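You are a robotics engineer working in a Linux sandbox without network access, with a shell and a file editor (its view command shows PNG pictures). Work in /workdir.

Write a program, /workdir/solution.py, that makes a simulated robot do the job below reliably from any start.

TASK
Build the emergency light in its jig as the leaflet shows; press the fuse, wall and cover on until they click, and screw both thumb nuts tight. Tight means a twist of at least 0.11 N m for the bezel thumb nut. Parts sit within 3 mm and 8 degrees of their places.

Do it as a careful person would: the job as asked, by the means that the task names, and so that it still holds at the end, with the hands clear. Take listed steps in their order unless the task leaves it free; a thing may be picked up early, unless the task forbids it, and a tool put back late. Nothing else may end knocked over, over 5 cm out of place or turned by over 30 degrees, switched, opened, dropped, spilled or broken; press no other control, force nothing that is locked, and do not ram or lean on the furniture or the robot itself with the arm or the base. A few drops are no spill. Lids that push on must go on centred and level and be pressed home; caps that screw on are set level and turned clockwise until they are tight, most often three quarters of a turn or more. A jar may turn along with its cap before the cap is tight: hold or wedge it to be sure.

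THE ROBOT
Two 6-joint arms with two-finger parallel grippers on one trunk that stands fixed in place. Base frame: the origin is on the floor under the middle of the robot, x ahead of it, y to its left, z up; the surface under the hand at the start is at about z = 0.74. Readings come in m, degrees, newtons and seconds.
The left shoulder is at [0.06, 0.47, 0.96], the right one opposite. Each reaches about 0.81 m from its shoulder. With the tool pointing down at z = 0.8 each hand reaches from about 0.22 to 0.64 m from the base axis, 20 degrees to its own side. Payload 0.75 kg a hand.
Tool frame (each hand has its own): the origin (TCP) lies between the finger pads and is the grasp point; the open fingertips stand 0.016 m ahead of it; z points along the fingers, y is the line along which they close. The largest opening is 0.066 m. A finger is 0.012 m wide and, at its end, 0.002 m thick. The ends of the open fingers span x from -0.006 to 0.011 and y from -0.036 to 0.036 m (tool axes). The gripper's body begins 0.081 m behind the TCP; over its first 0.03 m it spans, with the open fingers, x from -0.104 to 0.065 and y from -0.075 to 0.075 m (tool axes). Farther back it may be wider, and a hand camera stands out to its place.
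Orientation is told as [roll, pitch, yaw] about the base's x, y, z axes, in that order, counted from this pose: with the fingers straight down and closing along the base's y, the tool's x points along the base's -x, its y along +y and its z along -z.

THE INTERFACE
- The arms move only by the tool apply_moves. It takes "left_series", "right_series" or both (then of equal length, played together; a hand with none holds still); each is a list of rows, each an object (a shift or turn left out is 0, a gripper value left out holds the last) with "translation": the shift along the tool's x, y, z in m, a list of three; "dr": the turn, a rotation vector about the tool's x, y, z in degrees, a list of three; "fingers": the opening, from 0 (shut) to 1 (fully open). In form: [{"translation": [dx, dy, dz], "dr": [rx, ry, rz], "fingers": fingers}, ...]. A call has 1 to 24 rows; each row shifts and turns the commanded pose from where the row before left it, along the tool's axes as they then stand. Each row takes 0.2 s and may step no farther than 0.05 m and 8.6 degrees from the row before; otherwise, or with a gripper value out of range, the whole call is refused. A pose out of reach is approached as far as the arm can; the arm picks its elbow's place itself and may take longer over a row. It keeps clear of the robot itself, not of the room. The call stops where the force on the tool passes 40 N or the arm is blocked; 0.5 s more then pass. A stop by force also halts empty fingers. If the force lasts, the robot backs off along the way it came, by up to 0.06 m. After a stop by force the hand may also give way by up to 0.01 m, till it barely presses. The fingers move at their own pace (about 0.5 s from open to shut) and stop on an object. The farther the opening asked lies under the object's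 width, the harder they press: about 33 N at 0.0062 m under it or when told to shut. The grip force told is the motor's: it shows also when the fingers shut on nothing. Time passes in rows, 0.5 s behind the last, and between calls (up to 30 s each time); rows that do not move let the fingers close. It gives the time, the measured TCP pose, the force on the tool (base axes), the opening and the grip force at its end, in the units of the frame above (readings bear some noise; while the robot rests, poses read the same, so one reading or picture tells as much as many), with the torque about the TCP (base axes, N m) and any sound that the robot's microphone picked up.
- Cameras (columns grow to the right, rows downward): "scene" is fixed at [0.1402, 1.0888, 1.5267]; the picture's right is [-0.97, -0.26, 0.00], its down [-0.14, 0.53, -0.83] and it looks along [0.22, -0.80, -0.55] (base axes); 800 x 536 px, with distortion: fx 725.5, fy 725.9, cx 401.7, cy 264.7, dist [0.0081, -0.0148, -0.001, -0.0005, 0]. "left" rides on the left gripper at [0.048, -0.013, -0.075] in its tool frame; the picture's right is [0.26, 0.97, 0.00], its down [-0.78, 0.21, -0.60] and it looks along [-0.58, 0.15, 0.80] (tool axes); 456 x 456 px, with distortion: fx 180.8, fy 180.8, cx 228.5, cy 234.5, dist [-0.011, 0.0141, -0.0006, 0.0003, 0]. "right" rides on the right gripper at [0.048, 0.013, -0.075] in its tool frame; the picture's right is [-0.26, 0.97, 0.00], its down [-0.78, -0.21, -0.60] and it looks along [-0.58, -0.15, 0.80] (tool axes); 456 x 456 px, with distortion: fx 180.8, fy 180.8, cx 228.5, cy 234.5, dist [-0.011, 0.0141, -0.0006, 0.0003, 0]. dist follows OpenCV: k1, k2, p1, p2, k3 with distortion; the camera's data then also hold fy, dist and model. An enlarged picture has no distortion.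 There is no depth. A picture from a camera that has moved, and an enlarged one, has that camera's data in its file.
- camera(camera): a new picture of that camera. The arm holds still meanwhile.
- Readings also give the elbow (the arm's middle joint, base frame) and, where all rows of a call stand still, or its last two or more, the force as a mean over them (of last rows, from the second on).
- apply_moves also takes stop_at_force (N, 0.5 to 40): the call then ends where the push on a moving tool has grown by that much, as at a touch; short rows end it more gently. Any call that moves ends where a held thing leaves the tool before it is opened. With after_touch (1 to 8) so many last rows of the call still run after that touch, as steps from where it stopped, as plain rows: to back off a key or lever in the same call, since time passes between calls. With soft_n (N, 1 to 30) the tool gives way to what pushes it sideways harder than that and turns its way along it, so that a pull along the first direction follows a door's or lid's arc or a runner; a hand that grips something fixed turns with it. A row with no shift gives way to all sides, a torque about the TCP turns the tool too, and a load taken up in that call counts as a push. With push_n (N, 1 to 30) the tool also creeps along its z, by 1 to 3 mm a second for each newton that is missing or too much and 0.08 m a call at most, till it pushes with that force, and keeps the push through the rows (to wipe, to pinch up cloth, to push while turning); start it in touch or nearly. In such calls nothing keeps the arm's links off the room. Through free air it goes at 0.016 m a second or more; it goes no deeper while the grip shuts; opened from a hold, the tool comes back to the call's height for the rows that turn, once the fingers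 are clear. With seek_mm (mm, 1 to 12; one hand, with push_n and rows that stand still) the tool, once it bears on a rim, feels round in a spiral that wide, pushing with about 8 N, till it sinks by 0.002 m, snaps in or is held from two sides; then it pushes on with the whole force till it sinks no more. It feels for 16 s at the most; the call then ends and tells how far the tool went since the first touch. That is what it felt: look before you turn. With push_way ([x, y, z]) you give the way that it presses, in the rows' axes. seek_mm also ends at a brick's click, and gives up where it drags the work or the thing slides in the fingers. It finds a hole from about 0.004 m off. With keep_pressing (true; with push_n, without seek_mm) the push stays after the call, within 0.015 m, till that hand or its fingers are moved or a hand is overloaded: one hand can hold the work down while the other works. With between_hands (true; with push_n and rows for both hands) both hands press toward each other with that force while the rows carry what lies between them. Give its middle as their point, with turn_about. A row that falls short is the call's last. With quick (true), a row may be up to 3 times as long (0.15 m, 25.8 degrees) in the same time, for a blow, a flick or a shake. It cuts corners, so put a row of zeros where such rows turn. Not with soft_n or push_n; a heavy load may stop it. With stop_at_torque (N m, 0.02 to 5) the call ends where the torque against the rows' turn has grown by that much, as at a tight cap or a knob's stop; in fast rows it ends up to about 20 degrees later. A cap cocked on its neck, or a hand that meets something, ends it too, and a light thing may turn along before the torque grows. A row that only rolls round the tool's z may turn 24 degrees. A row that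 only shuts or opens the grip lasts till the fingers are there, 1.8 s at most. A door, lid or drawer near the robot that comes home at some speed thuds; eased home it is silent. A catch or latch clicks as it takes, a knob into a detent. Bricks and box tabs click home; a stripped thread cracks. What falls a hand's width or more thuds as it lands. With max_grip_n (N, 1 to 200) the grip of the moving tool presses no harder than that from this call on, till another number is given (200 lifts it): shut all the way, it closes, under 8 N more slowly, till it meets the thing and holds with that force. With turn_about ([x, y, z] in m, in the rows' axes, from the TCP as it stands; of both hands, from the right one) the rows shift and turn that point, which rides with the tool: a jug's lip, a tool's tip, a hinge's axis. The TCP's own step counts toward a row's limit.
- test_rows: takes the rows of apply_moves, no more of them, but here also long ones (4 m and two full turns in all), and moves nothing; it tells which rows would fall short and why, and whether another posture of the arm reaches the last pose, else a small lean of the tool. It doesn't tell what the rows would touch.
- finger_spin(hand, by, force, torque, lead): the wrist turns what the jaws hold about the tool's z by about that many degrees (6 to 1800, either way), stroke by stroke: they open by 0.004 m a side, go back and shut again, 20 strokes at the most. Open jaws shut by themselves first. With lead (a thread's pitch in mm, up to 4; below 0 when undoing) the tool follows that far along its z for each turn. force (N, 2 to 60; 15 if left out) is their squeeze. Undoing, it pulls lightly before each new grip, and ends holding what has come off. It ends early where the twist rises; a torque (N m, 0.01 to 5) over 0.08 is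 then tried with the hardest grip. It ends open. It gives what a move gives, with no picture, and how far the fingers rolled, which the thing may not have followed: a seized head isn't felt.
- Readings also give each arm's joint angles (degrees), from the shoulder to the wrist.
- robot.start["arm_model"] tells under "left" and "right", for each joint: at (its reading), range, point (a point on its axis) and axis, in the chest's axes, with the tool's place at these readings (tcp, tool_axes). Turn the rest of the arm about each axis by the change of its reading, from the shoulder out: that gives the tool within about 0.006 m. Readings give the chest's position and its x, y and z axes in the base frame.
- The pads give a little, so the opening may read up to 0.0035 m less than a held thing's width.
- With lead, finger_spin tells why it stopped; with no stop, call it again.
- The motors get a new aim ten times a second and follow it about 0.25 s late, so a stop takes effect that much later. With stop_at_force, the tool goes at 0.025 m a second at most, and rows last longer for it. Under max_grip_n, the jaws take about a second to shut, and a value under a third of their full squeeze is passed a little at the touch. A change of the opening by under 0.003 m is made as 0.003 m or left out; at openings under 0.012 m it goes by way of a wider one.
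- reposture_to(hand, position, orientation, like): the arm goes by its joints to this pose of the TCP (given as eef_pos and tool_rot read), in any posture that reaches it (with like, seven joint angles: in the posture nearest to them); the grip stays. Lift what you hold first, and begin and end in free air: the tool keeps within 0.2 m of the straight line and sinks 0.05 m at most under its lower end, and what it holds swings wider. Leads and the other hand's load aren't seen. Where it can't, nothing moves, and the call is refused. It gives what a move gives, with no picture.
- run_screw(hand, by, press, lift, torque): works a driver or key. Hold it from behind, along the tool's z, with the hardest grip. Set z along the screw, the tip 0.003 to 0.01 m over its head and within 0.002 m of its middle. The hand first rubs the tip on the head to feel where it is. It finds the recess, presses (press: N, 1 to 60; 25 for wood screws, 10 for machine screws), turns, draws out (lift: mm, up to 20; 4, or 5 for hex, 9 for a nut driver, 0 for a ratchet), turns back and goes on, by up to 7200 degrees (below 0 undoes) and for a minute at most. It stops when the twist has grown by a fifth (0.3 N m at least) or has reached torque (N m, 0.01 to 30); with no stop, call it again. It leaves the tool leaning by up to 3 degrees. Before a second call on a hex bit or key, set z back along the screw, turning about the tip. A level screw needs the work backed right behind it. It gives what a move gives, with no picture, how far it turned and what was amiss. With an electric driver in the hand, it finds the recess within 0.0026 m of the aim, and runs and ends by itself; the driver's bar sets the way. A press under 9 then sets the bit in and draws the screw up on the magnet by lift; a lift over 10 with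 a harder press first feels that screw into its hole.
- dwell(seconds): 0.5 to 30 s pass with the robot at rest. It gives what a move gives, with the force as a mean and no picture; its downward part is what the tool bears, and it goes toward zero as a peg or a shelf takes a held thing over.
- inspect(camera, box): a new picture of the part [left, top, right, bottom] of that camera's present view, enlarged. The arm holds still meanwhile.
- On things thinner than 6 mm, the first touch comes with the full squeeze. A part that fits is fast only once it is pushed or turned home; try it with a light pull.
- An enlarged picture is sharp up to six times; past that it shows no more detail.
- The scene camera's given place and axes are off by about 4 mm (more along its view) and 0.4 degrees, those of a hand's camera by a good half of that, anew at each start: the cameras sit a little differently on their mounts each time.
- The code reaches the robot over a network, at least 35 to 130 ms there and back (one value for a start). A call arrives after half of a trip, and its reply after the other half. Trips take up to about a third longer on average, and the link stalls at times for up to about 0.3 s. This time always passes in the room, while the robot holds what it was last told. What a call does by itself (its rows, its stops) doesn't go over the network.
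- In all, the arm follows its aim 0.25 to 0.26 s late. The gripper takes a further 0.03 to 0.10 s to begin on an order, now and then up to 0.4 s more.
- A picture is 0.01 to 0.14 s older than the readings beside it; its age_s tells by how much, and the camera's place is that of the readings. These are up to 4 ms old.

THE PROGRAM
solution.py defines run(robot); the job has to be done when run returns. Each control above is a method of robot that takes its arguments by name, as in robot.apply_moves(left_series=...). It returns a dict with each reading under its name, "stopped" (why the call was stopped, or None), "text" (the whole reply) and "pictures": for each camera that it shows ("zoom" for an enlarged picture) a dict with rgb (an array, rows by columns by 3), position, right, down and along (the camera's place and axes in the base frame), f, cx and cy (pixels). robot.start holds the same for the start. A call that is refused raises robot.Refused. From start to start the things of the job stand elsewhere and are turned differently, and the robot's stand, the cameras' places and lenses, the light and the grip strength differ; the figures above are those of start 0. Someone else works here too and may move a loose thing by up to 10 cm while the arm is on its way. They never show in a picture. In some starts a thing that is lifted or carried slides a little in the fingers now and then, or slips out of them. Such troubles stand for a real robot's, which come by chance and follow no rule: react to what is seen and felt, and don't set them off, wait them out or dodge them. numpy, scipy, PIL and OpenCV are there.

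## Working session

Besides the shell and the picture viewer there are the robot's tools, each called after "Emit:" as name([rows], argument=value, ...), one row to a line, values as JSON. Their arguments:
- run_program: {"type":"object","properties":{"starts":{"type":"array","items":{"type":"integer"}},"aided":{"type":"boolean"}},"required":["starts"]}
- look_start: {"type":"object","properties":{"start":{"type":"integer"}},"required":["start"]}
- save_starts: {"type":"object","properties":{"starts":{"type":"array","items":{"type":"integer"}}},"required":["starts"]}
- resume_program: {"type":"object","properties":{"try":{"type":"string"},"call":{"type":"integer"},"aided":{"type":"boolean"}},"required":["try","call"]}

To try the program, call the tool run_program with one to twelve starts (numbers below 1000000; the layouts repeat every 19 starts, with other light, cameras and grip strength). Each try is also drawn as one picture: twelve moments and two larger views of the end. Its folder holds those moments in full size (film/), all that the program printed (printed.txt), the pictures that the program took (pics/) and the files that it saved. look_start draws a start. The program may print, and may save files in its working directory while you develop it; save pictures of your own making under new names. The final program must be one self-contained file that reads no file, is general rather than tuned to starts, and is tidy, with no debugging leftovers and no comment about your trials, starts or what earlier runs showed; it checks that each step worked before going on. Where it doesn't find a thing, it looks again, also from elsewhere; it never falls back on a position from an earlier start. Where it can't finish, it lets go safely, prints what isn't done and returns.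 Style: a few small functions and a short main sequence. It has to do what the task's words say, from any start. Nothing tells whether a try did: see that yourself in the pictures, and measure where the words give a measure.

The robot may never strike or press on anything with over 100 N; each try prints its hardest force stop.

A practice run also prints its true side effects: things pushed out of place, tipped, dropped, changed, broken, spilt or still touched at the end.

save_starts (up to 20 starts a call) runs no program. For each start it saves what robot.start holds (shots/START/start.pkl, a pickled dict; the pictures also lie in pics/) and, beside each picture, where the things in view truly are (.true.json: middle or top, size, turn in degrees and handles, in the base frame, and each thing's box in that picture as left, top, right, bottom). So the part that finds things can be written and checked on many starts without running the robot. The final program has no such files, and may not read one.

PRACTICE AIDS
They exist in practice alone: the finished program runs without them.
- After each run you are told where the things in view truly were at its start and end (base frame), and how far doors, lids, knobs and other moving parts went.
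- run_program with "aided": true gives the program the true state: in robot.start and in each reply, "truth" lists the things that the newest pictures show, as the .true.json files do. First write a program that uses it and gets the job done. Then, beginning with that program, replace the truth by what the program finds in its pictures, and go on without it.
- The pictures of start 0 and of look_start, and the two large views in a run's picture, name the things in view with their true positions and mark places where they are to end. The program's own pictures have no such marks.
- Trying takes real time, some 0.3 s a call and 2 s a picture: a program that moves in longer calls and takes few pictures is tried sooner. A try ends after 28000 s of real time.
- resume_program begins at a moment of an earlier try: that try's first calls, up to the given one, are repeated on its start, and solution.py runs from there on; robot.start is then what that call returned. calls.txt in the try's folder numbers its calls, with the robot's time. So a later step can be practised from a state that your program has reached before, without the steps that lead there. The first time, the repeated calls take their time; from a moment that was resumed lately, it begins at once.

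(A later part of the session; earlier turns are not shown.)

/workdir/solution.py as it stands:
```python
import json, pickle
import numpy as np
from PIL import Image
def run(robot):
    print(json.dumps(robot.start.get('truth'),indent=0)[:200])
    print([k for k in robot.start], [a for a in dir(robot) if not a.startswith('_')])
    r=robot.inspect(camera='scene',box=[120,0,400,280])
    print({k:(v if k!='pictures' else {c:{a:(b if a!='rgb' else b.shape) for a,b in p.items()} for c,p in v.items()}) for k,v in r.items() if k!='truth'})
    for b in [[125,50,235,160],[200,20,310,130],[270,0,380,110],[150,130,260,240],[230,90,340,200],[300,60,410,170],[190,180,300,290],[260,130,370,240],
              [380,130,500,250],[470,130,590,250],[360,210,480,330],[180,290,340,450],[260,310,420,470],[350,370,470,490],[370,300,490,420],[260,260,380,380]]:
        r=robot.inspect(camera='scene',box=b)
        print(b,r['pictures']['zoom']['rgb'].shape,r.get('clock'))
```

Emit:
run_program(starts=[11], aided=true)

```text
start 11: the program ran to its end; ended at 1 s after 17 calls; force stops 0; side effects: none; picture: runs/002_start11/film.png
truly, at the start (base frame, m): light chassis middle [0.294, 0.284, 0.759], turned -85.0 degrees; heat sink middle [0.295, 0.138, 0.754], turned -85.0 degrees; lamp lens middle [0.371, 0.144, 0.75], turned -85.0 degrees; reflector cup middle [0.446, 0.182, 0.756], turned -85.0 degrees; led module middle [0.546, 0.17, 0.752], turned -168.0 degrees; reflector cup middle [0.301, -0.059, 0.752], turned -10.0 degrees; led module middle [0.527, 0.124, 0.752], turned -85.0 degrees; lens bezel middle [0.493, -0.271, 0.75], turned -84.0 degrees; red battery contact middle [0.331, -0.205, 0.763], turned -84.0 degrees; black battery contact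 middle [0.264, -0.211, 0.763], turned -84.0 degrees; changeover relay middle [0.276, -0.267, 0.762], turned -84.0 degrees; charger board middle [0.339, -0.261, 0.757], turned -84.0 degrees; capacitor middle [0.281, -0.324, 0.757], turned -84.0 degrees; switch panel middle [0.415, -0.217, 0.761], turned -84.0 degrees; socket panel middle [0.419, -0.288, 0.761], turned -84.0 degrees; housing wall middle [0.401, 0.292, 0.772], turned -85.0 degrees
truly, at the end (base frame, m): light chassis middle [0.294, 0.284, 0.759], turned -85.0 degrees; heat sink middle [0.295, 0.138, 0.754], turned -85.0 degrees; lamp lens middle [0.371, 0.144, 0.75], turned -85.0 degrees; reflector cup middle [0.446, 0.182, 0.756], turned -85.0 degrees; led module middle [0.546, 0.17, 0.752], turned -168.0 degrees; reflector cup middle [0.301, -0.059, 0.752], turned -10.0 degrees; led module middle [0.527, 0.124, 0.752], turned -85.0 degrees; lens bezel middle [0.493, -0.271, 0.75], turned -84.0 degrees; red battery contact middle [0.331, -0.205, 0.763], turned -84.0 degrees; black battery contact middle [0.264, -0.211, 0.763], turned -84.0 degrees; changeover relay middle [0.276, -0.267, 0.762], turned -84.0 degrees; charger board middle [0.339, -0.261, 0.757], turned -84.0 degrees; capacitor middle [0.281, -0.324, 0.757], turned -84.0 degrees; switch panel middle [0.415, -0.217, 0.761], turned -84.0 degrees; socket panel middle [0.419, -0.288, 0.761], turned -84.0 degrees; housing wall middle [0.401, 0.292, 0.772], turned -85.0 degrees
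[
{
"name": "light chassis",
"centre": [
0.294,
0.284,
0.759
],
"size": [
0.138,
0.077,
0.03
],
"yaw": -85.0,
"tilt": 0,
"foot_top_z": [
0.744,
0.774
]
},
{
"name": "heat sink",
"centre": [
0.295,
0.1
['stopped', 'text', 'clock', 'left_eef_pos', 'left_tool_rot', 'left_ft_force', 'left_moment', 'left_finger_gap', 'left_grip_force', 'left_joint angles', 'left_elbow', 'right_eef_pos', 'right_tool_rot', 'right_ft_force', 'right_moment', 'right_finger_gap', 'right_grip_force', 'right_joint angles', 'right_elbow', 'chest position', 'chest axes', 'truth', 'pictures', 'arm_model'] ['Refused', 'start']
{'stopped': None, 'text': '1.92 times; it has an f, cx and cy of its own', '1.92 times; it has an f, cx and cy of its own': '', 'pictures': {'zoom': {'position': array([0.0912, 0.7407, 1.3687]), 'right': array([-0.9032, -0.4291,  0.    ]), 'down': array([-0.2619,  0.5513, -0.7922]), 'along': array([ 0.3399, -0.7155, -0.6103]), 'f': 1296.3, 'cx': 672.1, 'cy': 507.9, 'age_s': 0.039, 'rgb': (538, 800, 3)}}}
[125, 50, 235, 160] (538, 800, 3) None
[200, 20, 310, 130] (538, 800, 3) None
[270, 0, 380, 110] (538, 800, 3) None
[150, 130, 260, 240] (538, 800, 3) None
[230, 90, 340, 200] (538, 800, 3) None
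[300, 60, 410, 170] (538, 800, 3) None
[190, 180, 300, 290] (538, 800, 3) None
[260, 130, 370, 240] (538, 800, 3) None
[380, 130, 500, 250] (538, 800, 3) None
[470, 130, 590, 250] (538, 800, 3) None
[360, 210, 480, 330] (538, 800, 3) None
[180, 290, 340, 450] (538, 800, 3) None
[260, 310, 420, 470] (538, 800, 3) None
[350, 370, 470, 490] (538, 800, 3) None
[370, 300, 490, 420] (538, 800, 3) None
[260, 260, 380, 380] (538, 800, 3) None
```

```bash
cd /workdir; ls runs/002_start11 runs/002_start11/pics; cat runs/002_start11/calls.txt | head
```

```text
runs/002_start11:
calls.txt
film
film.png
pics
printed.txt
solution.py

runs/002_start11/pics:
000_left.json
000_left.png
000_right.json
000_right.png
000_scene.json
000_scene.png
001_zoom.json
001_zoom.png
002_zoom.json
002_zoom.png
003_zoom.json
003_zoom.png
004_zoom.json
004_zoom.png
005_zoom.json
005_zoom.png
006_zoom.json
006_zoom.png
007_zoom.json
007_zoom.png
008_zoom.json
008_zoom.png
009_zoom.json
009_zoom.png
010_zoom.json
010_zoom.png
011_zoom.json
011_zoom.png
012_zoom.json
012_zoom.png
013_zoom.json
013_zoom.png
014_zoom.json
014_zoom.png
015_zoom.json
015_zoom.png
016_zoom.json
016_zoom.png
017_zoom.json
017_zoom.png
1 0.1 s inspect
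2 0.1 s inspect
3 0.2 s inspect
4 0.2 s inspect
5 0.3 s inspect
6 0.3 s inspect
7 0.4 s inspect
8 0.5 s inspect
9 0.5 s inspect
10 0.6 s inspect
```

View /workdir/runs/002_start11/film.png

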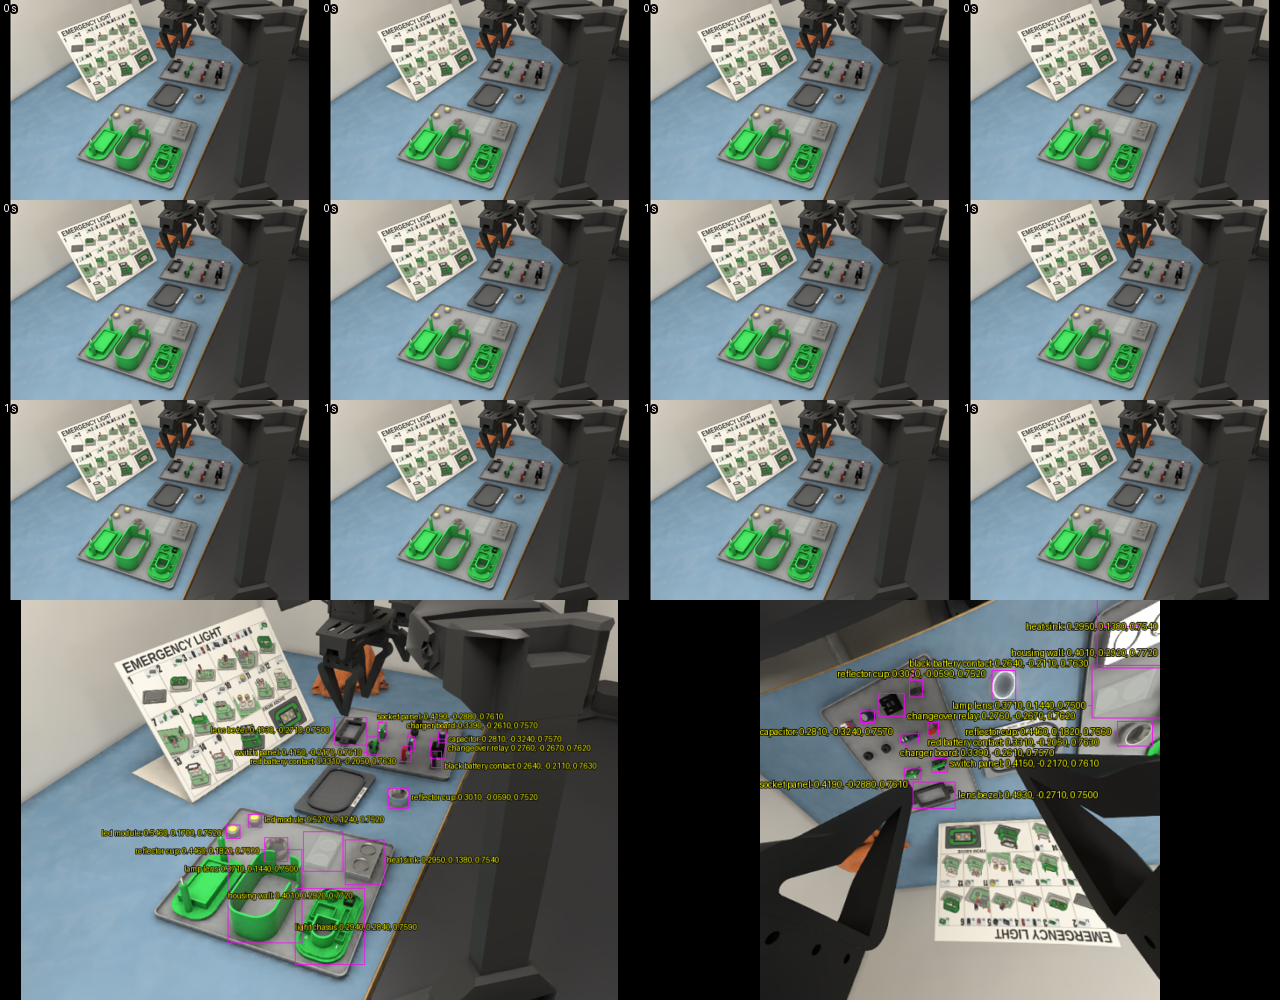

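```bash
cd /workdir; mkdir -p dev; cat > dev/mont.py <<'E'
import sys
from PIL import Image
def mont(files,out,cols=2,scale=1.0):
    ims=[Image.open(f).convert('RGB') for f in files]
    w=max(i.size[0] for i in ims);h=max(i.size[1] for i in ims)
    rows=(len(ims)+cols-1)//cols
    W=Image.new('RGB',(w*cols,h*rows))
    for j,im in enumerate(ims): W.paste(im,((j%cols)*w,(j//cols)*h))
    if scale!=1: W=W.resize((int(W.size[0]*scale),int(W.size[1]*scale)),Image.LANCZOS)
    W.save(out)
if __name__=='__main__':
    mont(sys.argv[4:],sys.argv[1],int(sys.argv[2]),float(sys.argv[3]))
E
P=runs/002_start11/pics; python3 dev/mont.py /tmp/a.png 2 1 $P/00{2,3,4,5}_zoom.png;python3 dev/mont.py /tmp/b.png 2 1 $P/00{6,7,8,9}_zoom.png; python3 dev/mont.py /tmp/c.png 2 1 $P/01{0,1,2,3}_zoom.png; python3 dev/mont.py /tmp/d.png 2 1 $P/01{4,5,6,7}_zoom.png
```

```text
(no output)
```

View /tmp/a.png

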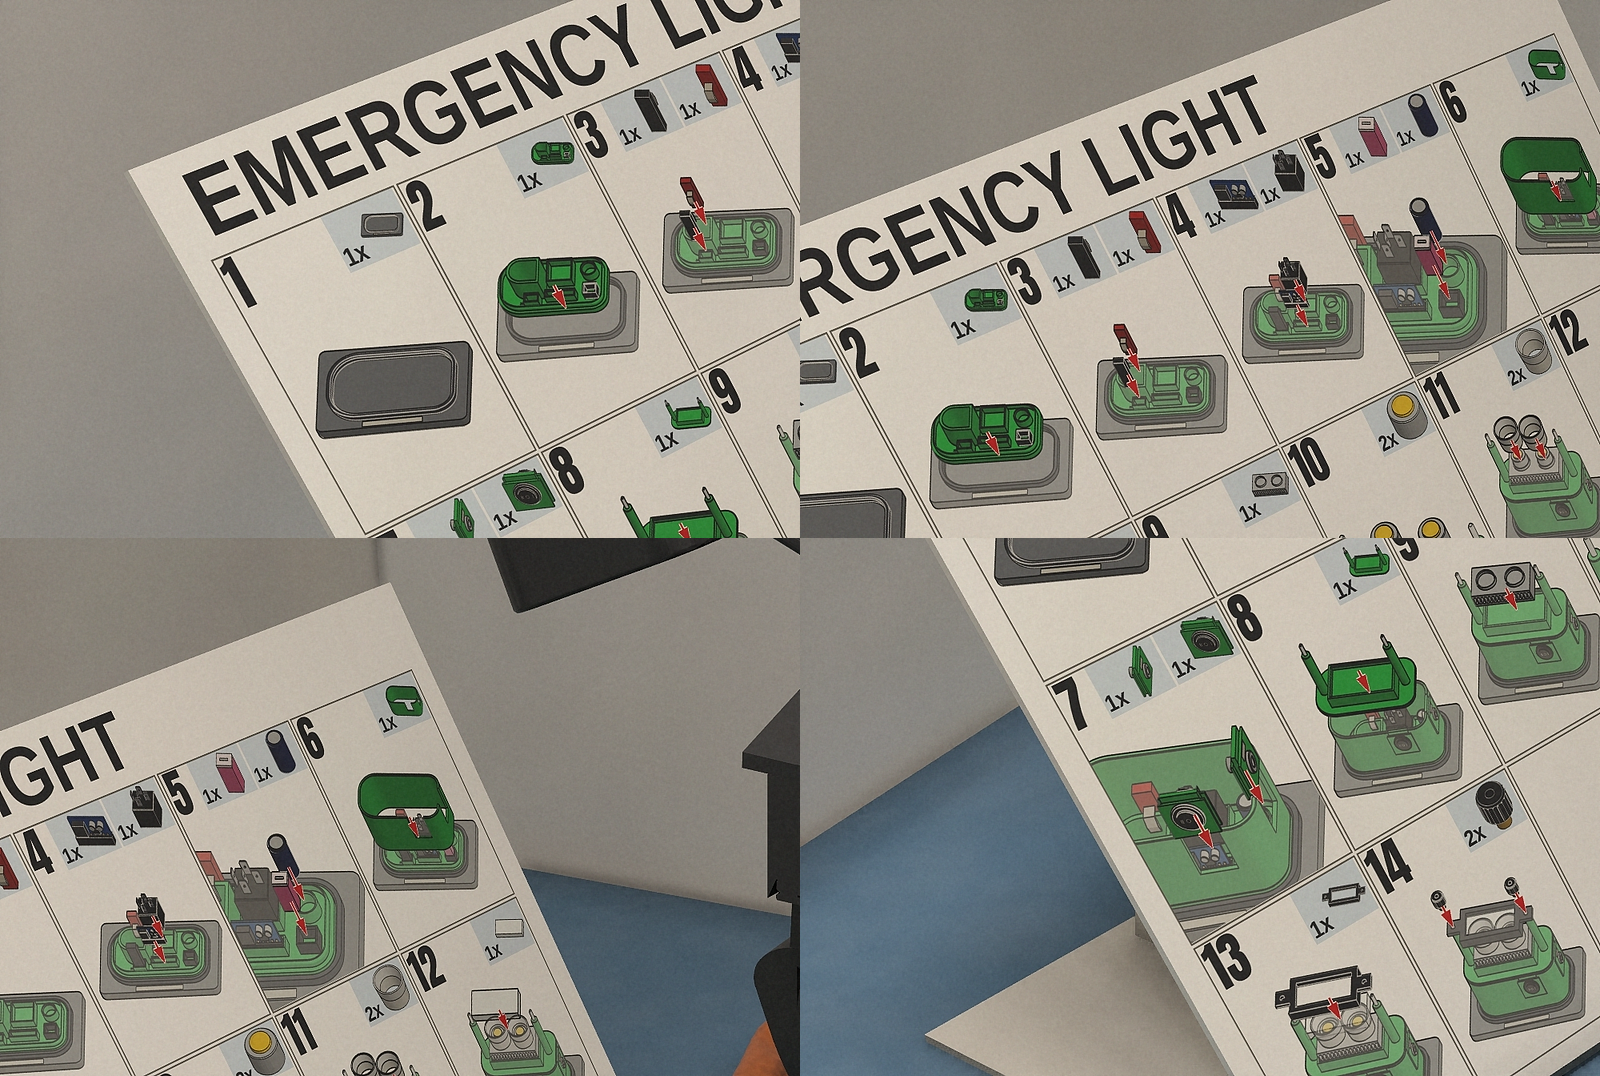

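View /tmp/b.png

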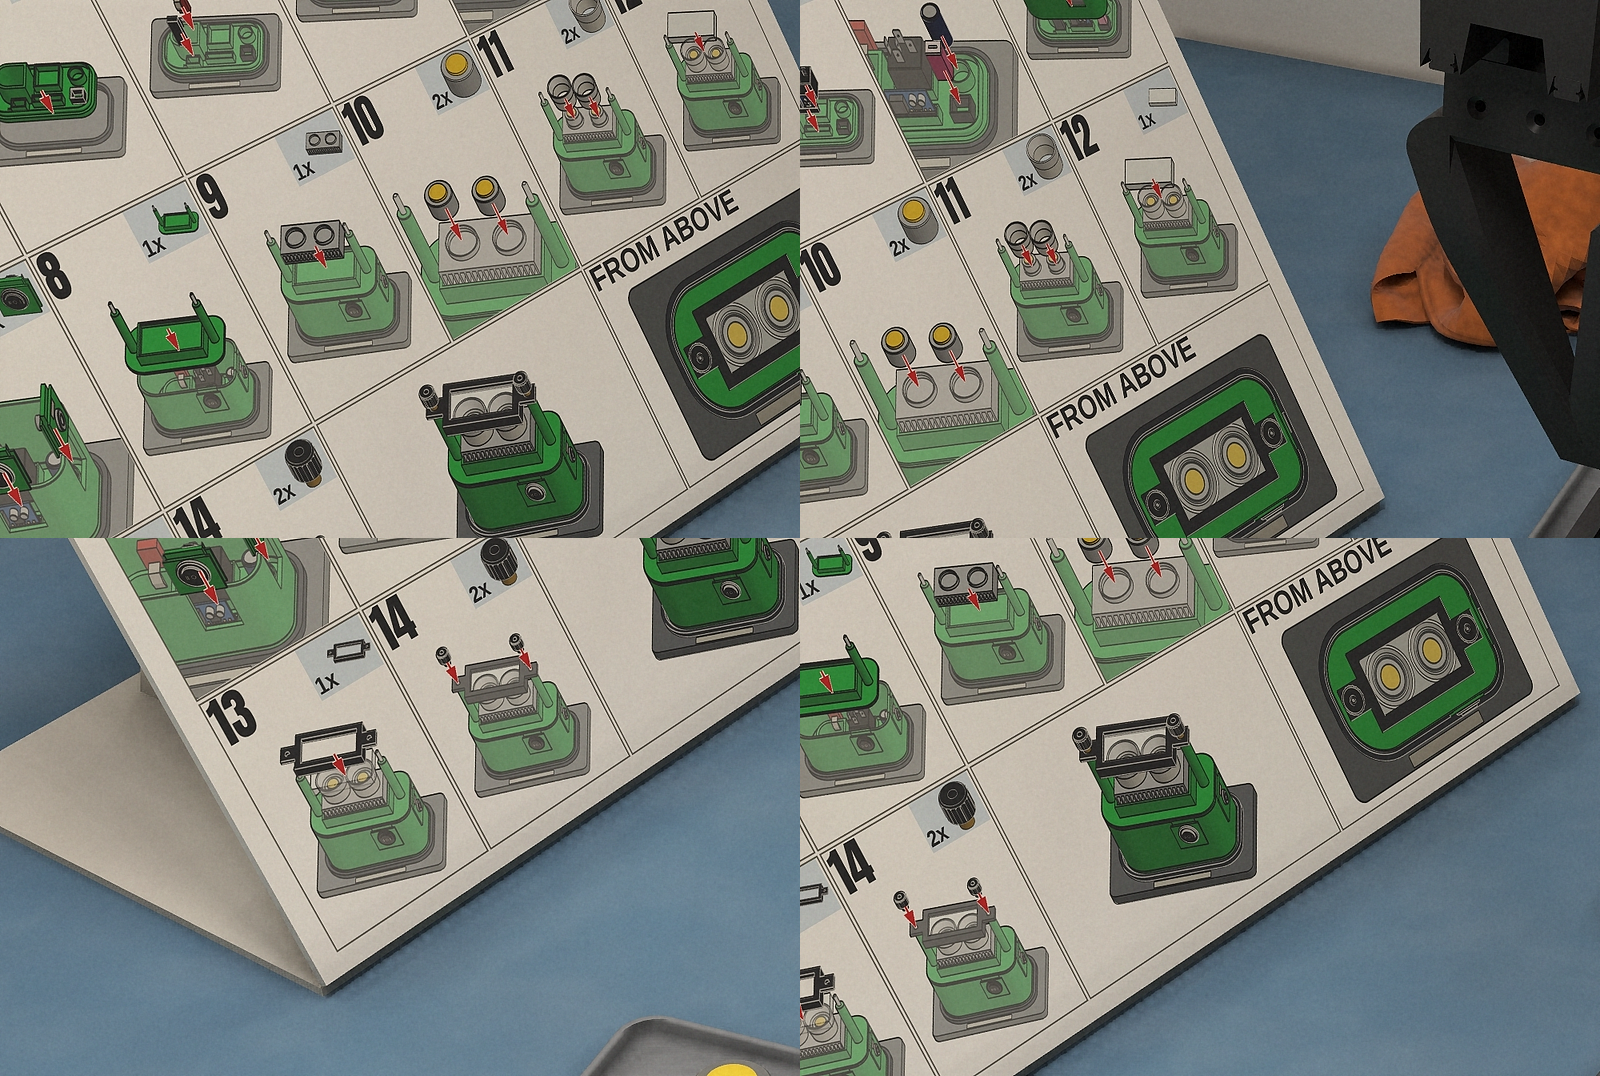

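View /tmp/c.png

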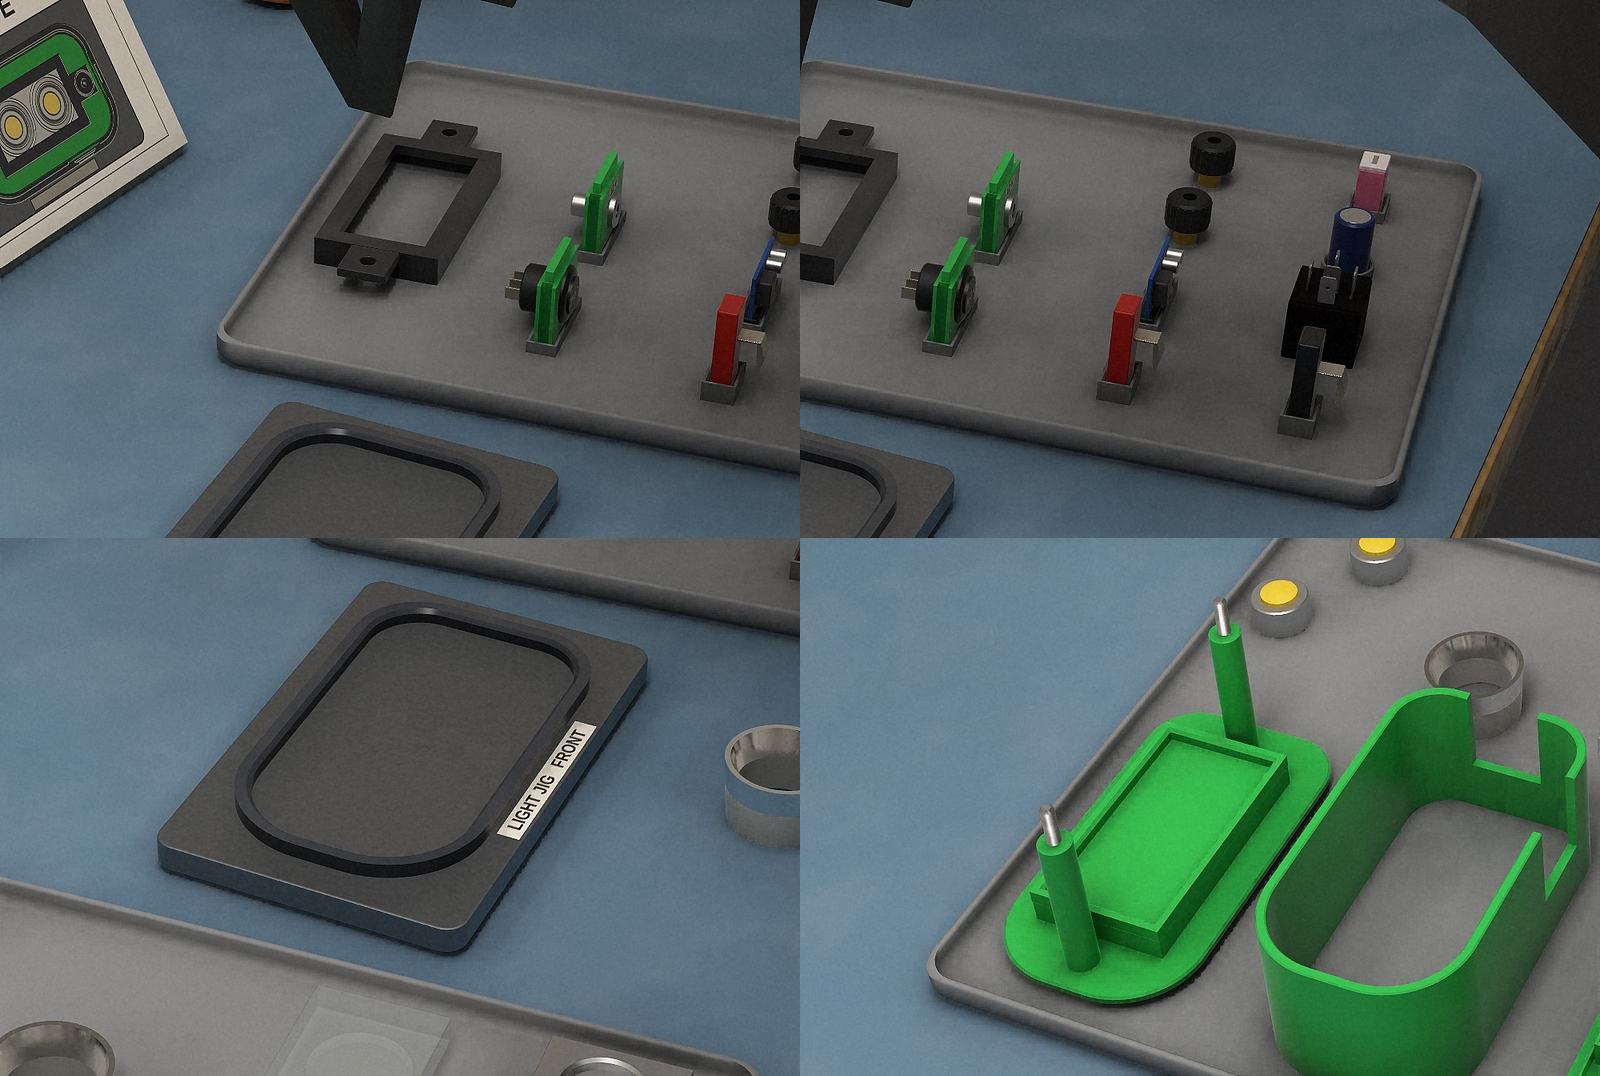

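View /tmp/d.png

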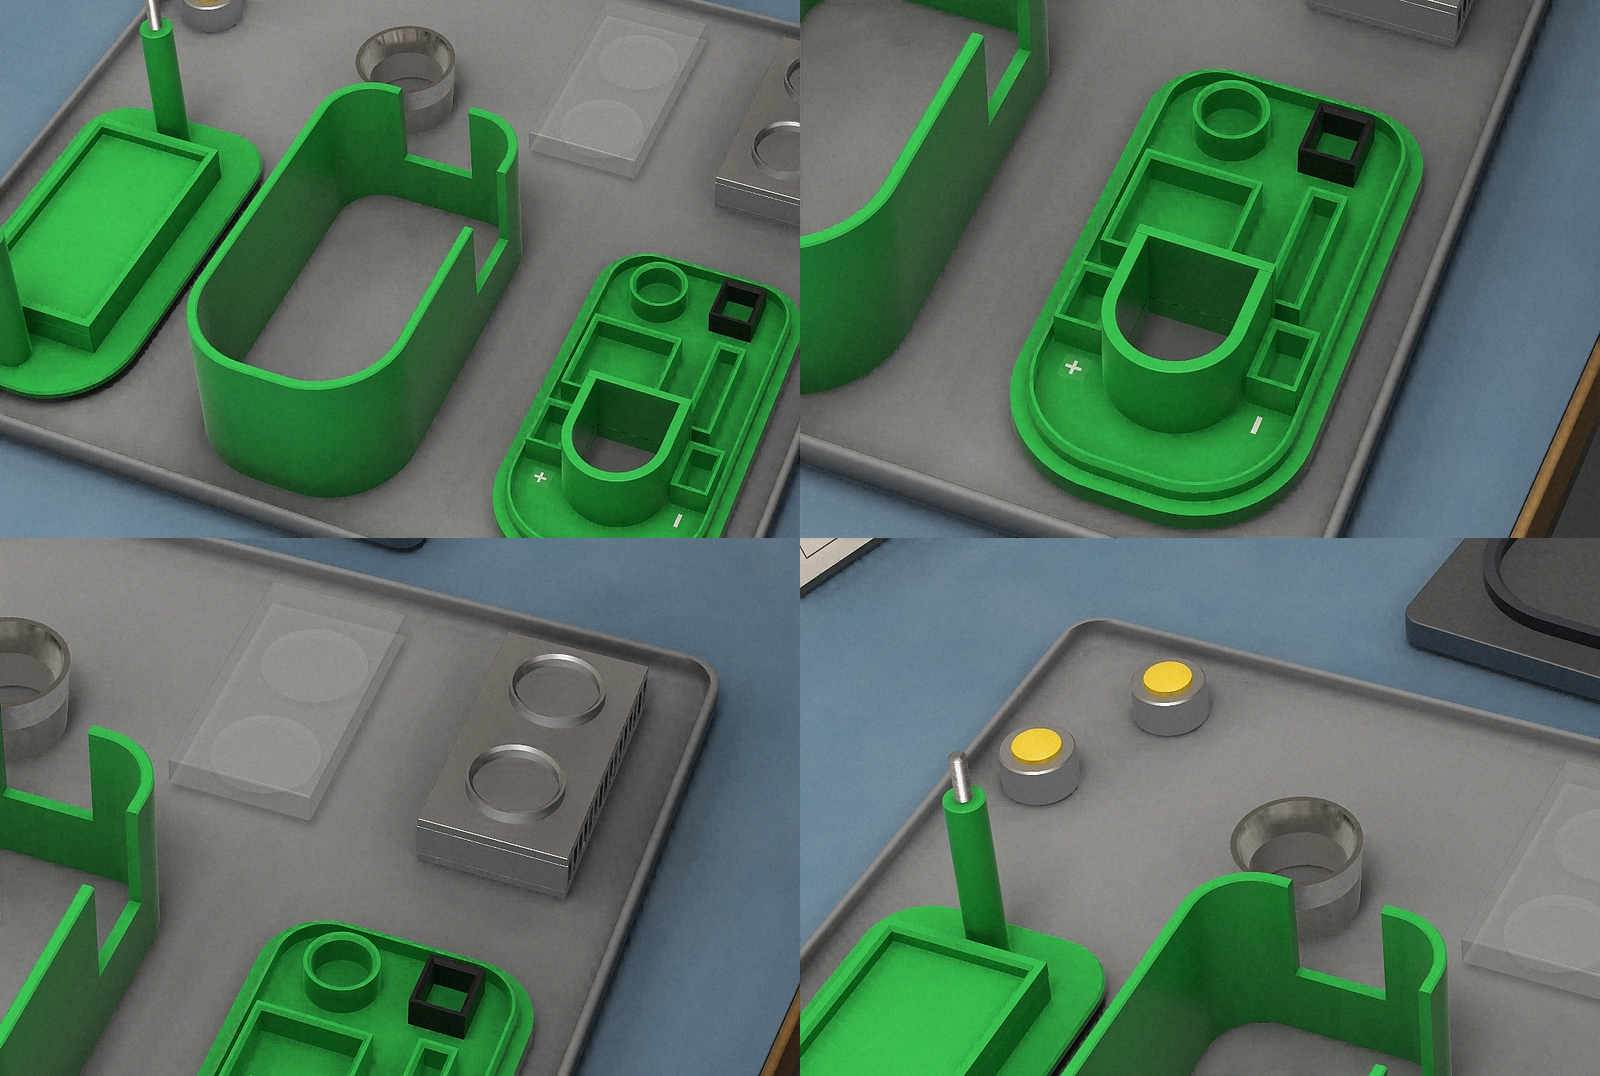

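```bash
cd /workdir; cat > dev/base0.py <<'E'
import json, pickle, os, time, sys
import numpy as np
from scipy.spatial.transform import Rotation as Ro
R0=np.diag([-1.,1,-1])
def rot(rpy): return Ro.from_euler('xyz',rpy,degrees=True).as_matrix()@R0
class Arm:
    def __init__(s,robot,h):
        s.robot=robot;s.h=h;s.upd(robot.start);s.cp=s.p.copy();s.cR=s.R.copy()
    def upd(s,r):
        s.r=r;s.p=np.array(r[s.h+'_eef_pos']);s.R=rot(r[s.h+'_tool_rot'])
    def rows(s,p,R,step=0.04,ang=7,n=None):
        p=np.array(p,float)
        rv=Ro.from_matrix(s.cR.T@R).as_rotvec()
        n=n or int(max(1,np.ceil(np.linalg.norm(p-s.cp)/step),np.ceil(np.degrees(np.linalg.norm(rv))/ang)))
        out=[];d=(p-s.cp)/n
        for i in range(n):
            out.append({'translation':(s.cR.T@d).tolist(),'dr':np.degrees(rv/n).tolist()})
            s.cR=s.cR@Ro.from_rotvec(rv/n).as_matrix();s.cp=s.cp+d
        return out
    def play(s,rows,**k):
        for i in range(0,len(rows),24):
            r=s.robot.apply_moves(**{s.h+'_series':rows[i:i+24]},**k);s.upd(r)
        return r
    def go(s,p,R=None,**k):
        return s.play(s.rows(p,s.cR if R is None else R,**k))
    def rep(s,tag=''):
        e=(s.p-s.cp)*1000;a=np.degrees(Ro.from_matrix(s.R@s.cR.T).as_rotvec())
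        print(tag,s.r['clock'],'cmd',np.round(s.cp*1000,1),'err',np.round(e,1),np.round(a,1),'F',s.r[s.h+'_ft_force'],s.r[s.h+'_joint angles'],s.r['stopped'])
E
cat dev/base0.py > solution.py; cat >> solution.py <<'E'
def run(robot):
    print(os.getcwd(),os.cpu_count(),os.listdir('.')[:10],os.path.exists('/workdir/dev'))
    L=Arm(robot,'left');Rr=Arm(robot,'right')
    t=time.time()
    r=L.play([{}]);print(r['text']);print(list(r.keys()),list(r.get('pictures',{}).keys()),time.time()-t);L.rep('zero')
    L.play([{}]);L.rep('zero')
    Rr.go([0.33,-0.3,1.0],rot([0,0,0]));Rr.rep('R')
    t=time.time()
    L.go([0.294,0.284,0.86],rot([0,0,0]));L.rep('go');print(time.time()-t)
    for i in range(3): L.play([{}]);L.rep('zero')
    L.play([{}]*10);L.rep('zero10')
    for ax in range(3):
        for sg in [1,-1]:
            for i in range(8):
                d=np.zeros(3);d[ax]=sg*0.001*(1 if sg>0 else 1.5)
                L.go(L.cp+d);L.rep(f'ax{ax}')
    print(time.time()-t)
    t=time.time()
    r=robot.camera(camera='left');print(time.time()-t, r['text'],list(r.keys()));t=time.time()
    r=robot.inspect(camera='left',box=[128,70,328,270]);print(time.time()-t,r['text'],r['pictures']['zoom']['rgb'].shape,[x['name'] for x in r.get('truth',[])])
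    r=robot.inspect(camera='left',box=[128,120,328,220]);print(r['text'],r['pictures']['zoom']['rgb'].shape)
    r=robot.inspect(camera='right',box=[128,70,328,270]);print(r['text'],r['pictures']['zoom']['rgb'].shape,r.get('truth'))
E
```

```text
(no output)
```

Emit:
run_program(starts=[11], aided=true)

```text
start 11: the program ran to its end; ended at 46 s after 60 calls; force stops 0; side effects: none; picture: runs/003_start11/film.png
truly, at the start (base frame, m): light chassis middle [0.294, 0.284, 0.759], turned -85.0 degrees; heat sink middle [0.295, 0.138, 0.754], turned -85.0 degrees; lamp lens middle [0.371, 0.144, 0.75], turned -85.0 degrees; reflector cup middle [0.446, 0.182, 0.756], turned -85.0 degrees; led module middle [0.546, 0.17, 0.752], turned -168.0 degrees; reflector cup middle [0.301, -0.059, 0.752], turned -10.0 degrees; led module middle [0.527, 0.124, 0.752], turned -85.0 degrees; lens bezel middle [0.493, -0.271, 0.75], turned -84.0 degrees; red battery contact middle [0.331, -0.205, 0.763], turned -84.0 degrees; black battery contact middle [0.264, -0.211, 0.763], turned -84.0 degrees; changeover relay middle [0.276, -0.267, 0.762], turned -84.0 degrees; charger board middle [0.339, -0.261, 0.757], turned -84.0 degrees; capacitor middle [0.281, -0.324, 0.757], turned -84.0 degrees; switch panel middle [0.415, -0.217, 0.761], turned -84.0 degrees; socket panel middle [0.419, -0.288, 0.761], turned -84.0 degrees; housing wall middle [0.401, 0.292, 0.772], turned -85.0 degrees
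truly, at the end (base frame, m): light chassis middle [0.294, 0.284, 0.759], turned -85.0 degrees; heat sink middle [0.295, 0.138, 0.754], turned -85.0 degrees; lamp lens middle [0.371, 0.144, 0.75], turned -85.0 degrees; reflector cup middle [0.446, 0.182, 0.756], turned -85.0 degrees; led module middle [0.546, 0.17, 0.752], turned -168.0 degrees; reflector cup middle [0.301, -0.059, 0.752], turned -10.0 degrees; led module middle [0.527, 0.124, 0.752], turned -85.0 degrees; lens bezel middle [0.493, -0.271, 0.75], turned -84.0 degrees; red battery contact middle [0.331, -0.205, 0.763], turned -84.0 degrees; black battery contact middle [0.264, -0.211, 0.763], turned -84.0 degrees; changeover relay middle [0.276, -0.267, 0.762], turned -84.0 degrees; charger board middle [0.339, -0.261, 0.757], turned -84.0 degrees; capacitor middle [0.281, -0.324, 0.757], turned -84.0 degrees; switch panel middle [0.415, -0.217, 0.761], turned -84.0 degrees; socket panel middle [0.419, -0.288, 0.761], turned -84.0 degrees; housing wall middle [0.401, 0.292, 0.772], turned -85.0 degrees
tor', 'switch panel', 'socket panel', 'housing wall']
2.28 times; it has an f, cx and cy of its own (456, 456, 3)
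2.27 times; it has an f, cx and cy of its own (456, 456, 3) [{'name': 'light chassis', 'centre': [0.294, 0.284, 0.759], 'size': [0.138, 0.077, 0.03], 'yaw': -85.0, 'tilt': 0, 'foot_top_z': [0.744, 0.774]}, {'name': 'heat sink', 'centre': [0.295, 0.138, 0.754], 'size': [0.084, 0.044, 0.02], 'yaw': -85.0, 'tilt': 0, 'foot_top_z': [0.744, 0.764]}, {'name': 'lamp lens', 'centre': [0.371, 0.144, 0.75], 'size': [0.084, 0.044, 0.013], 'yaw': -85.0, 'tilt': 0, 'foot_top_z': [0.744, 0.757]}, {'name': 'reflector cup', 'centre': [0.446, 0.182, 0.756], 'size': [0.039, 0.039, 0.024], 'yaw': -85.0, 'tilt': 0, 'foot_top_z': [0.744, 0.768]}, {'name': 'led module', 'centre': [0.546, 0.17, 0.752], 'size': [0.024, 0.024, 0.016], 'yaw': -168.0, 'tilt': 0, 'foot_top_z': [0.744, 0.76]}, {'name': 'reflector cup', 'centre': [0.301, -0.059, 0.752], 'size': [0.039, 0.039, 0.024], 'yaw': -10.0, 'tilt': 0, 'foot_top_z': [0.74, 0.764]}, {'name': 'led module', 'centre': [0.527, 0.124, 0.752], 'size': [0.024, 0.024, 0.016], 'yaw': -85.0, 'tilt': 0, 'foot_top_z': [0.744, 0.76]}, {'name': 'lens bezel', 'centre': [0.493, -0.271, 0.75], 'size': [0.13, 0.052, 0.012], 'yaw': -84.0, 'tilt': 0, 'foot_top_z': [0.744, 0.756]}, {'name': 'red battery contact', 'centre': [0.331, -0.205, 0.763], 'size': [0.014, 0.019, 0.038], 'yaw': -84.0, 'tilt': 0, 'foot_top_z': [0.744, 0.782]}, {'name': 'black battery contact', 'centre': [0.264, -0.211, 0.763], 'size': [0.014, 0.019, 0.038], 'yaw': -84.0, 'tilt': 0, 'foot_top_z': [0.744, 0.782]}, {'name': 'changeover relay', 'centre': [0.276, -0.267, 0.762], 'size': [0.028, 0.027, 0.037], 'yaw': -84.0, 'tilt': 0, 'foot_top_z': [0.744, 0.781]}, {'name': 'charger board', 'centre': [0.339, -0.261, 0.757], 'size': [0.034, 0.01, 0.026], 'yaw': -84.0, 'tilt': 0, 'foot_top_z': [0.744,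 0.77]}, {'name': 'capacitor', 'centre': [0.281, -0.324, 0.757], 'size': [0.016, 0.016, 0.026], 'yaw': -84.0, 'tilt': 0, 'foot_top_z': [0.744, 0.77]}, {'name': 'switch panel', 'centre': [0.415, -0.217, 0.761], 'size': [0.034, 0.026, 0.034], 'yaw': -84.0, 'tilt': 0, 'foot_top_z': [0.744, 0.778]}, {'name': 'socket panel', 'centre': [0.419, -0.288, 0.761], 'size': [0.034, 0.018, 0.034], 'yaw': -84.0, 'tilt': 0, 'foot_top_z': [0.744, 0.778]}, {'name': 'housing wall', 'centre': [0.401, 0.292, 0.772], 'size': [0.138, 0.077, 0.056], 'yaw': -85.0, 'tilt': 0, 'foot_top_z': [0.744, 0.8]}]
```

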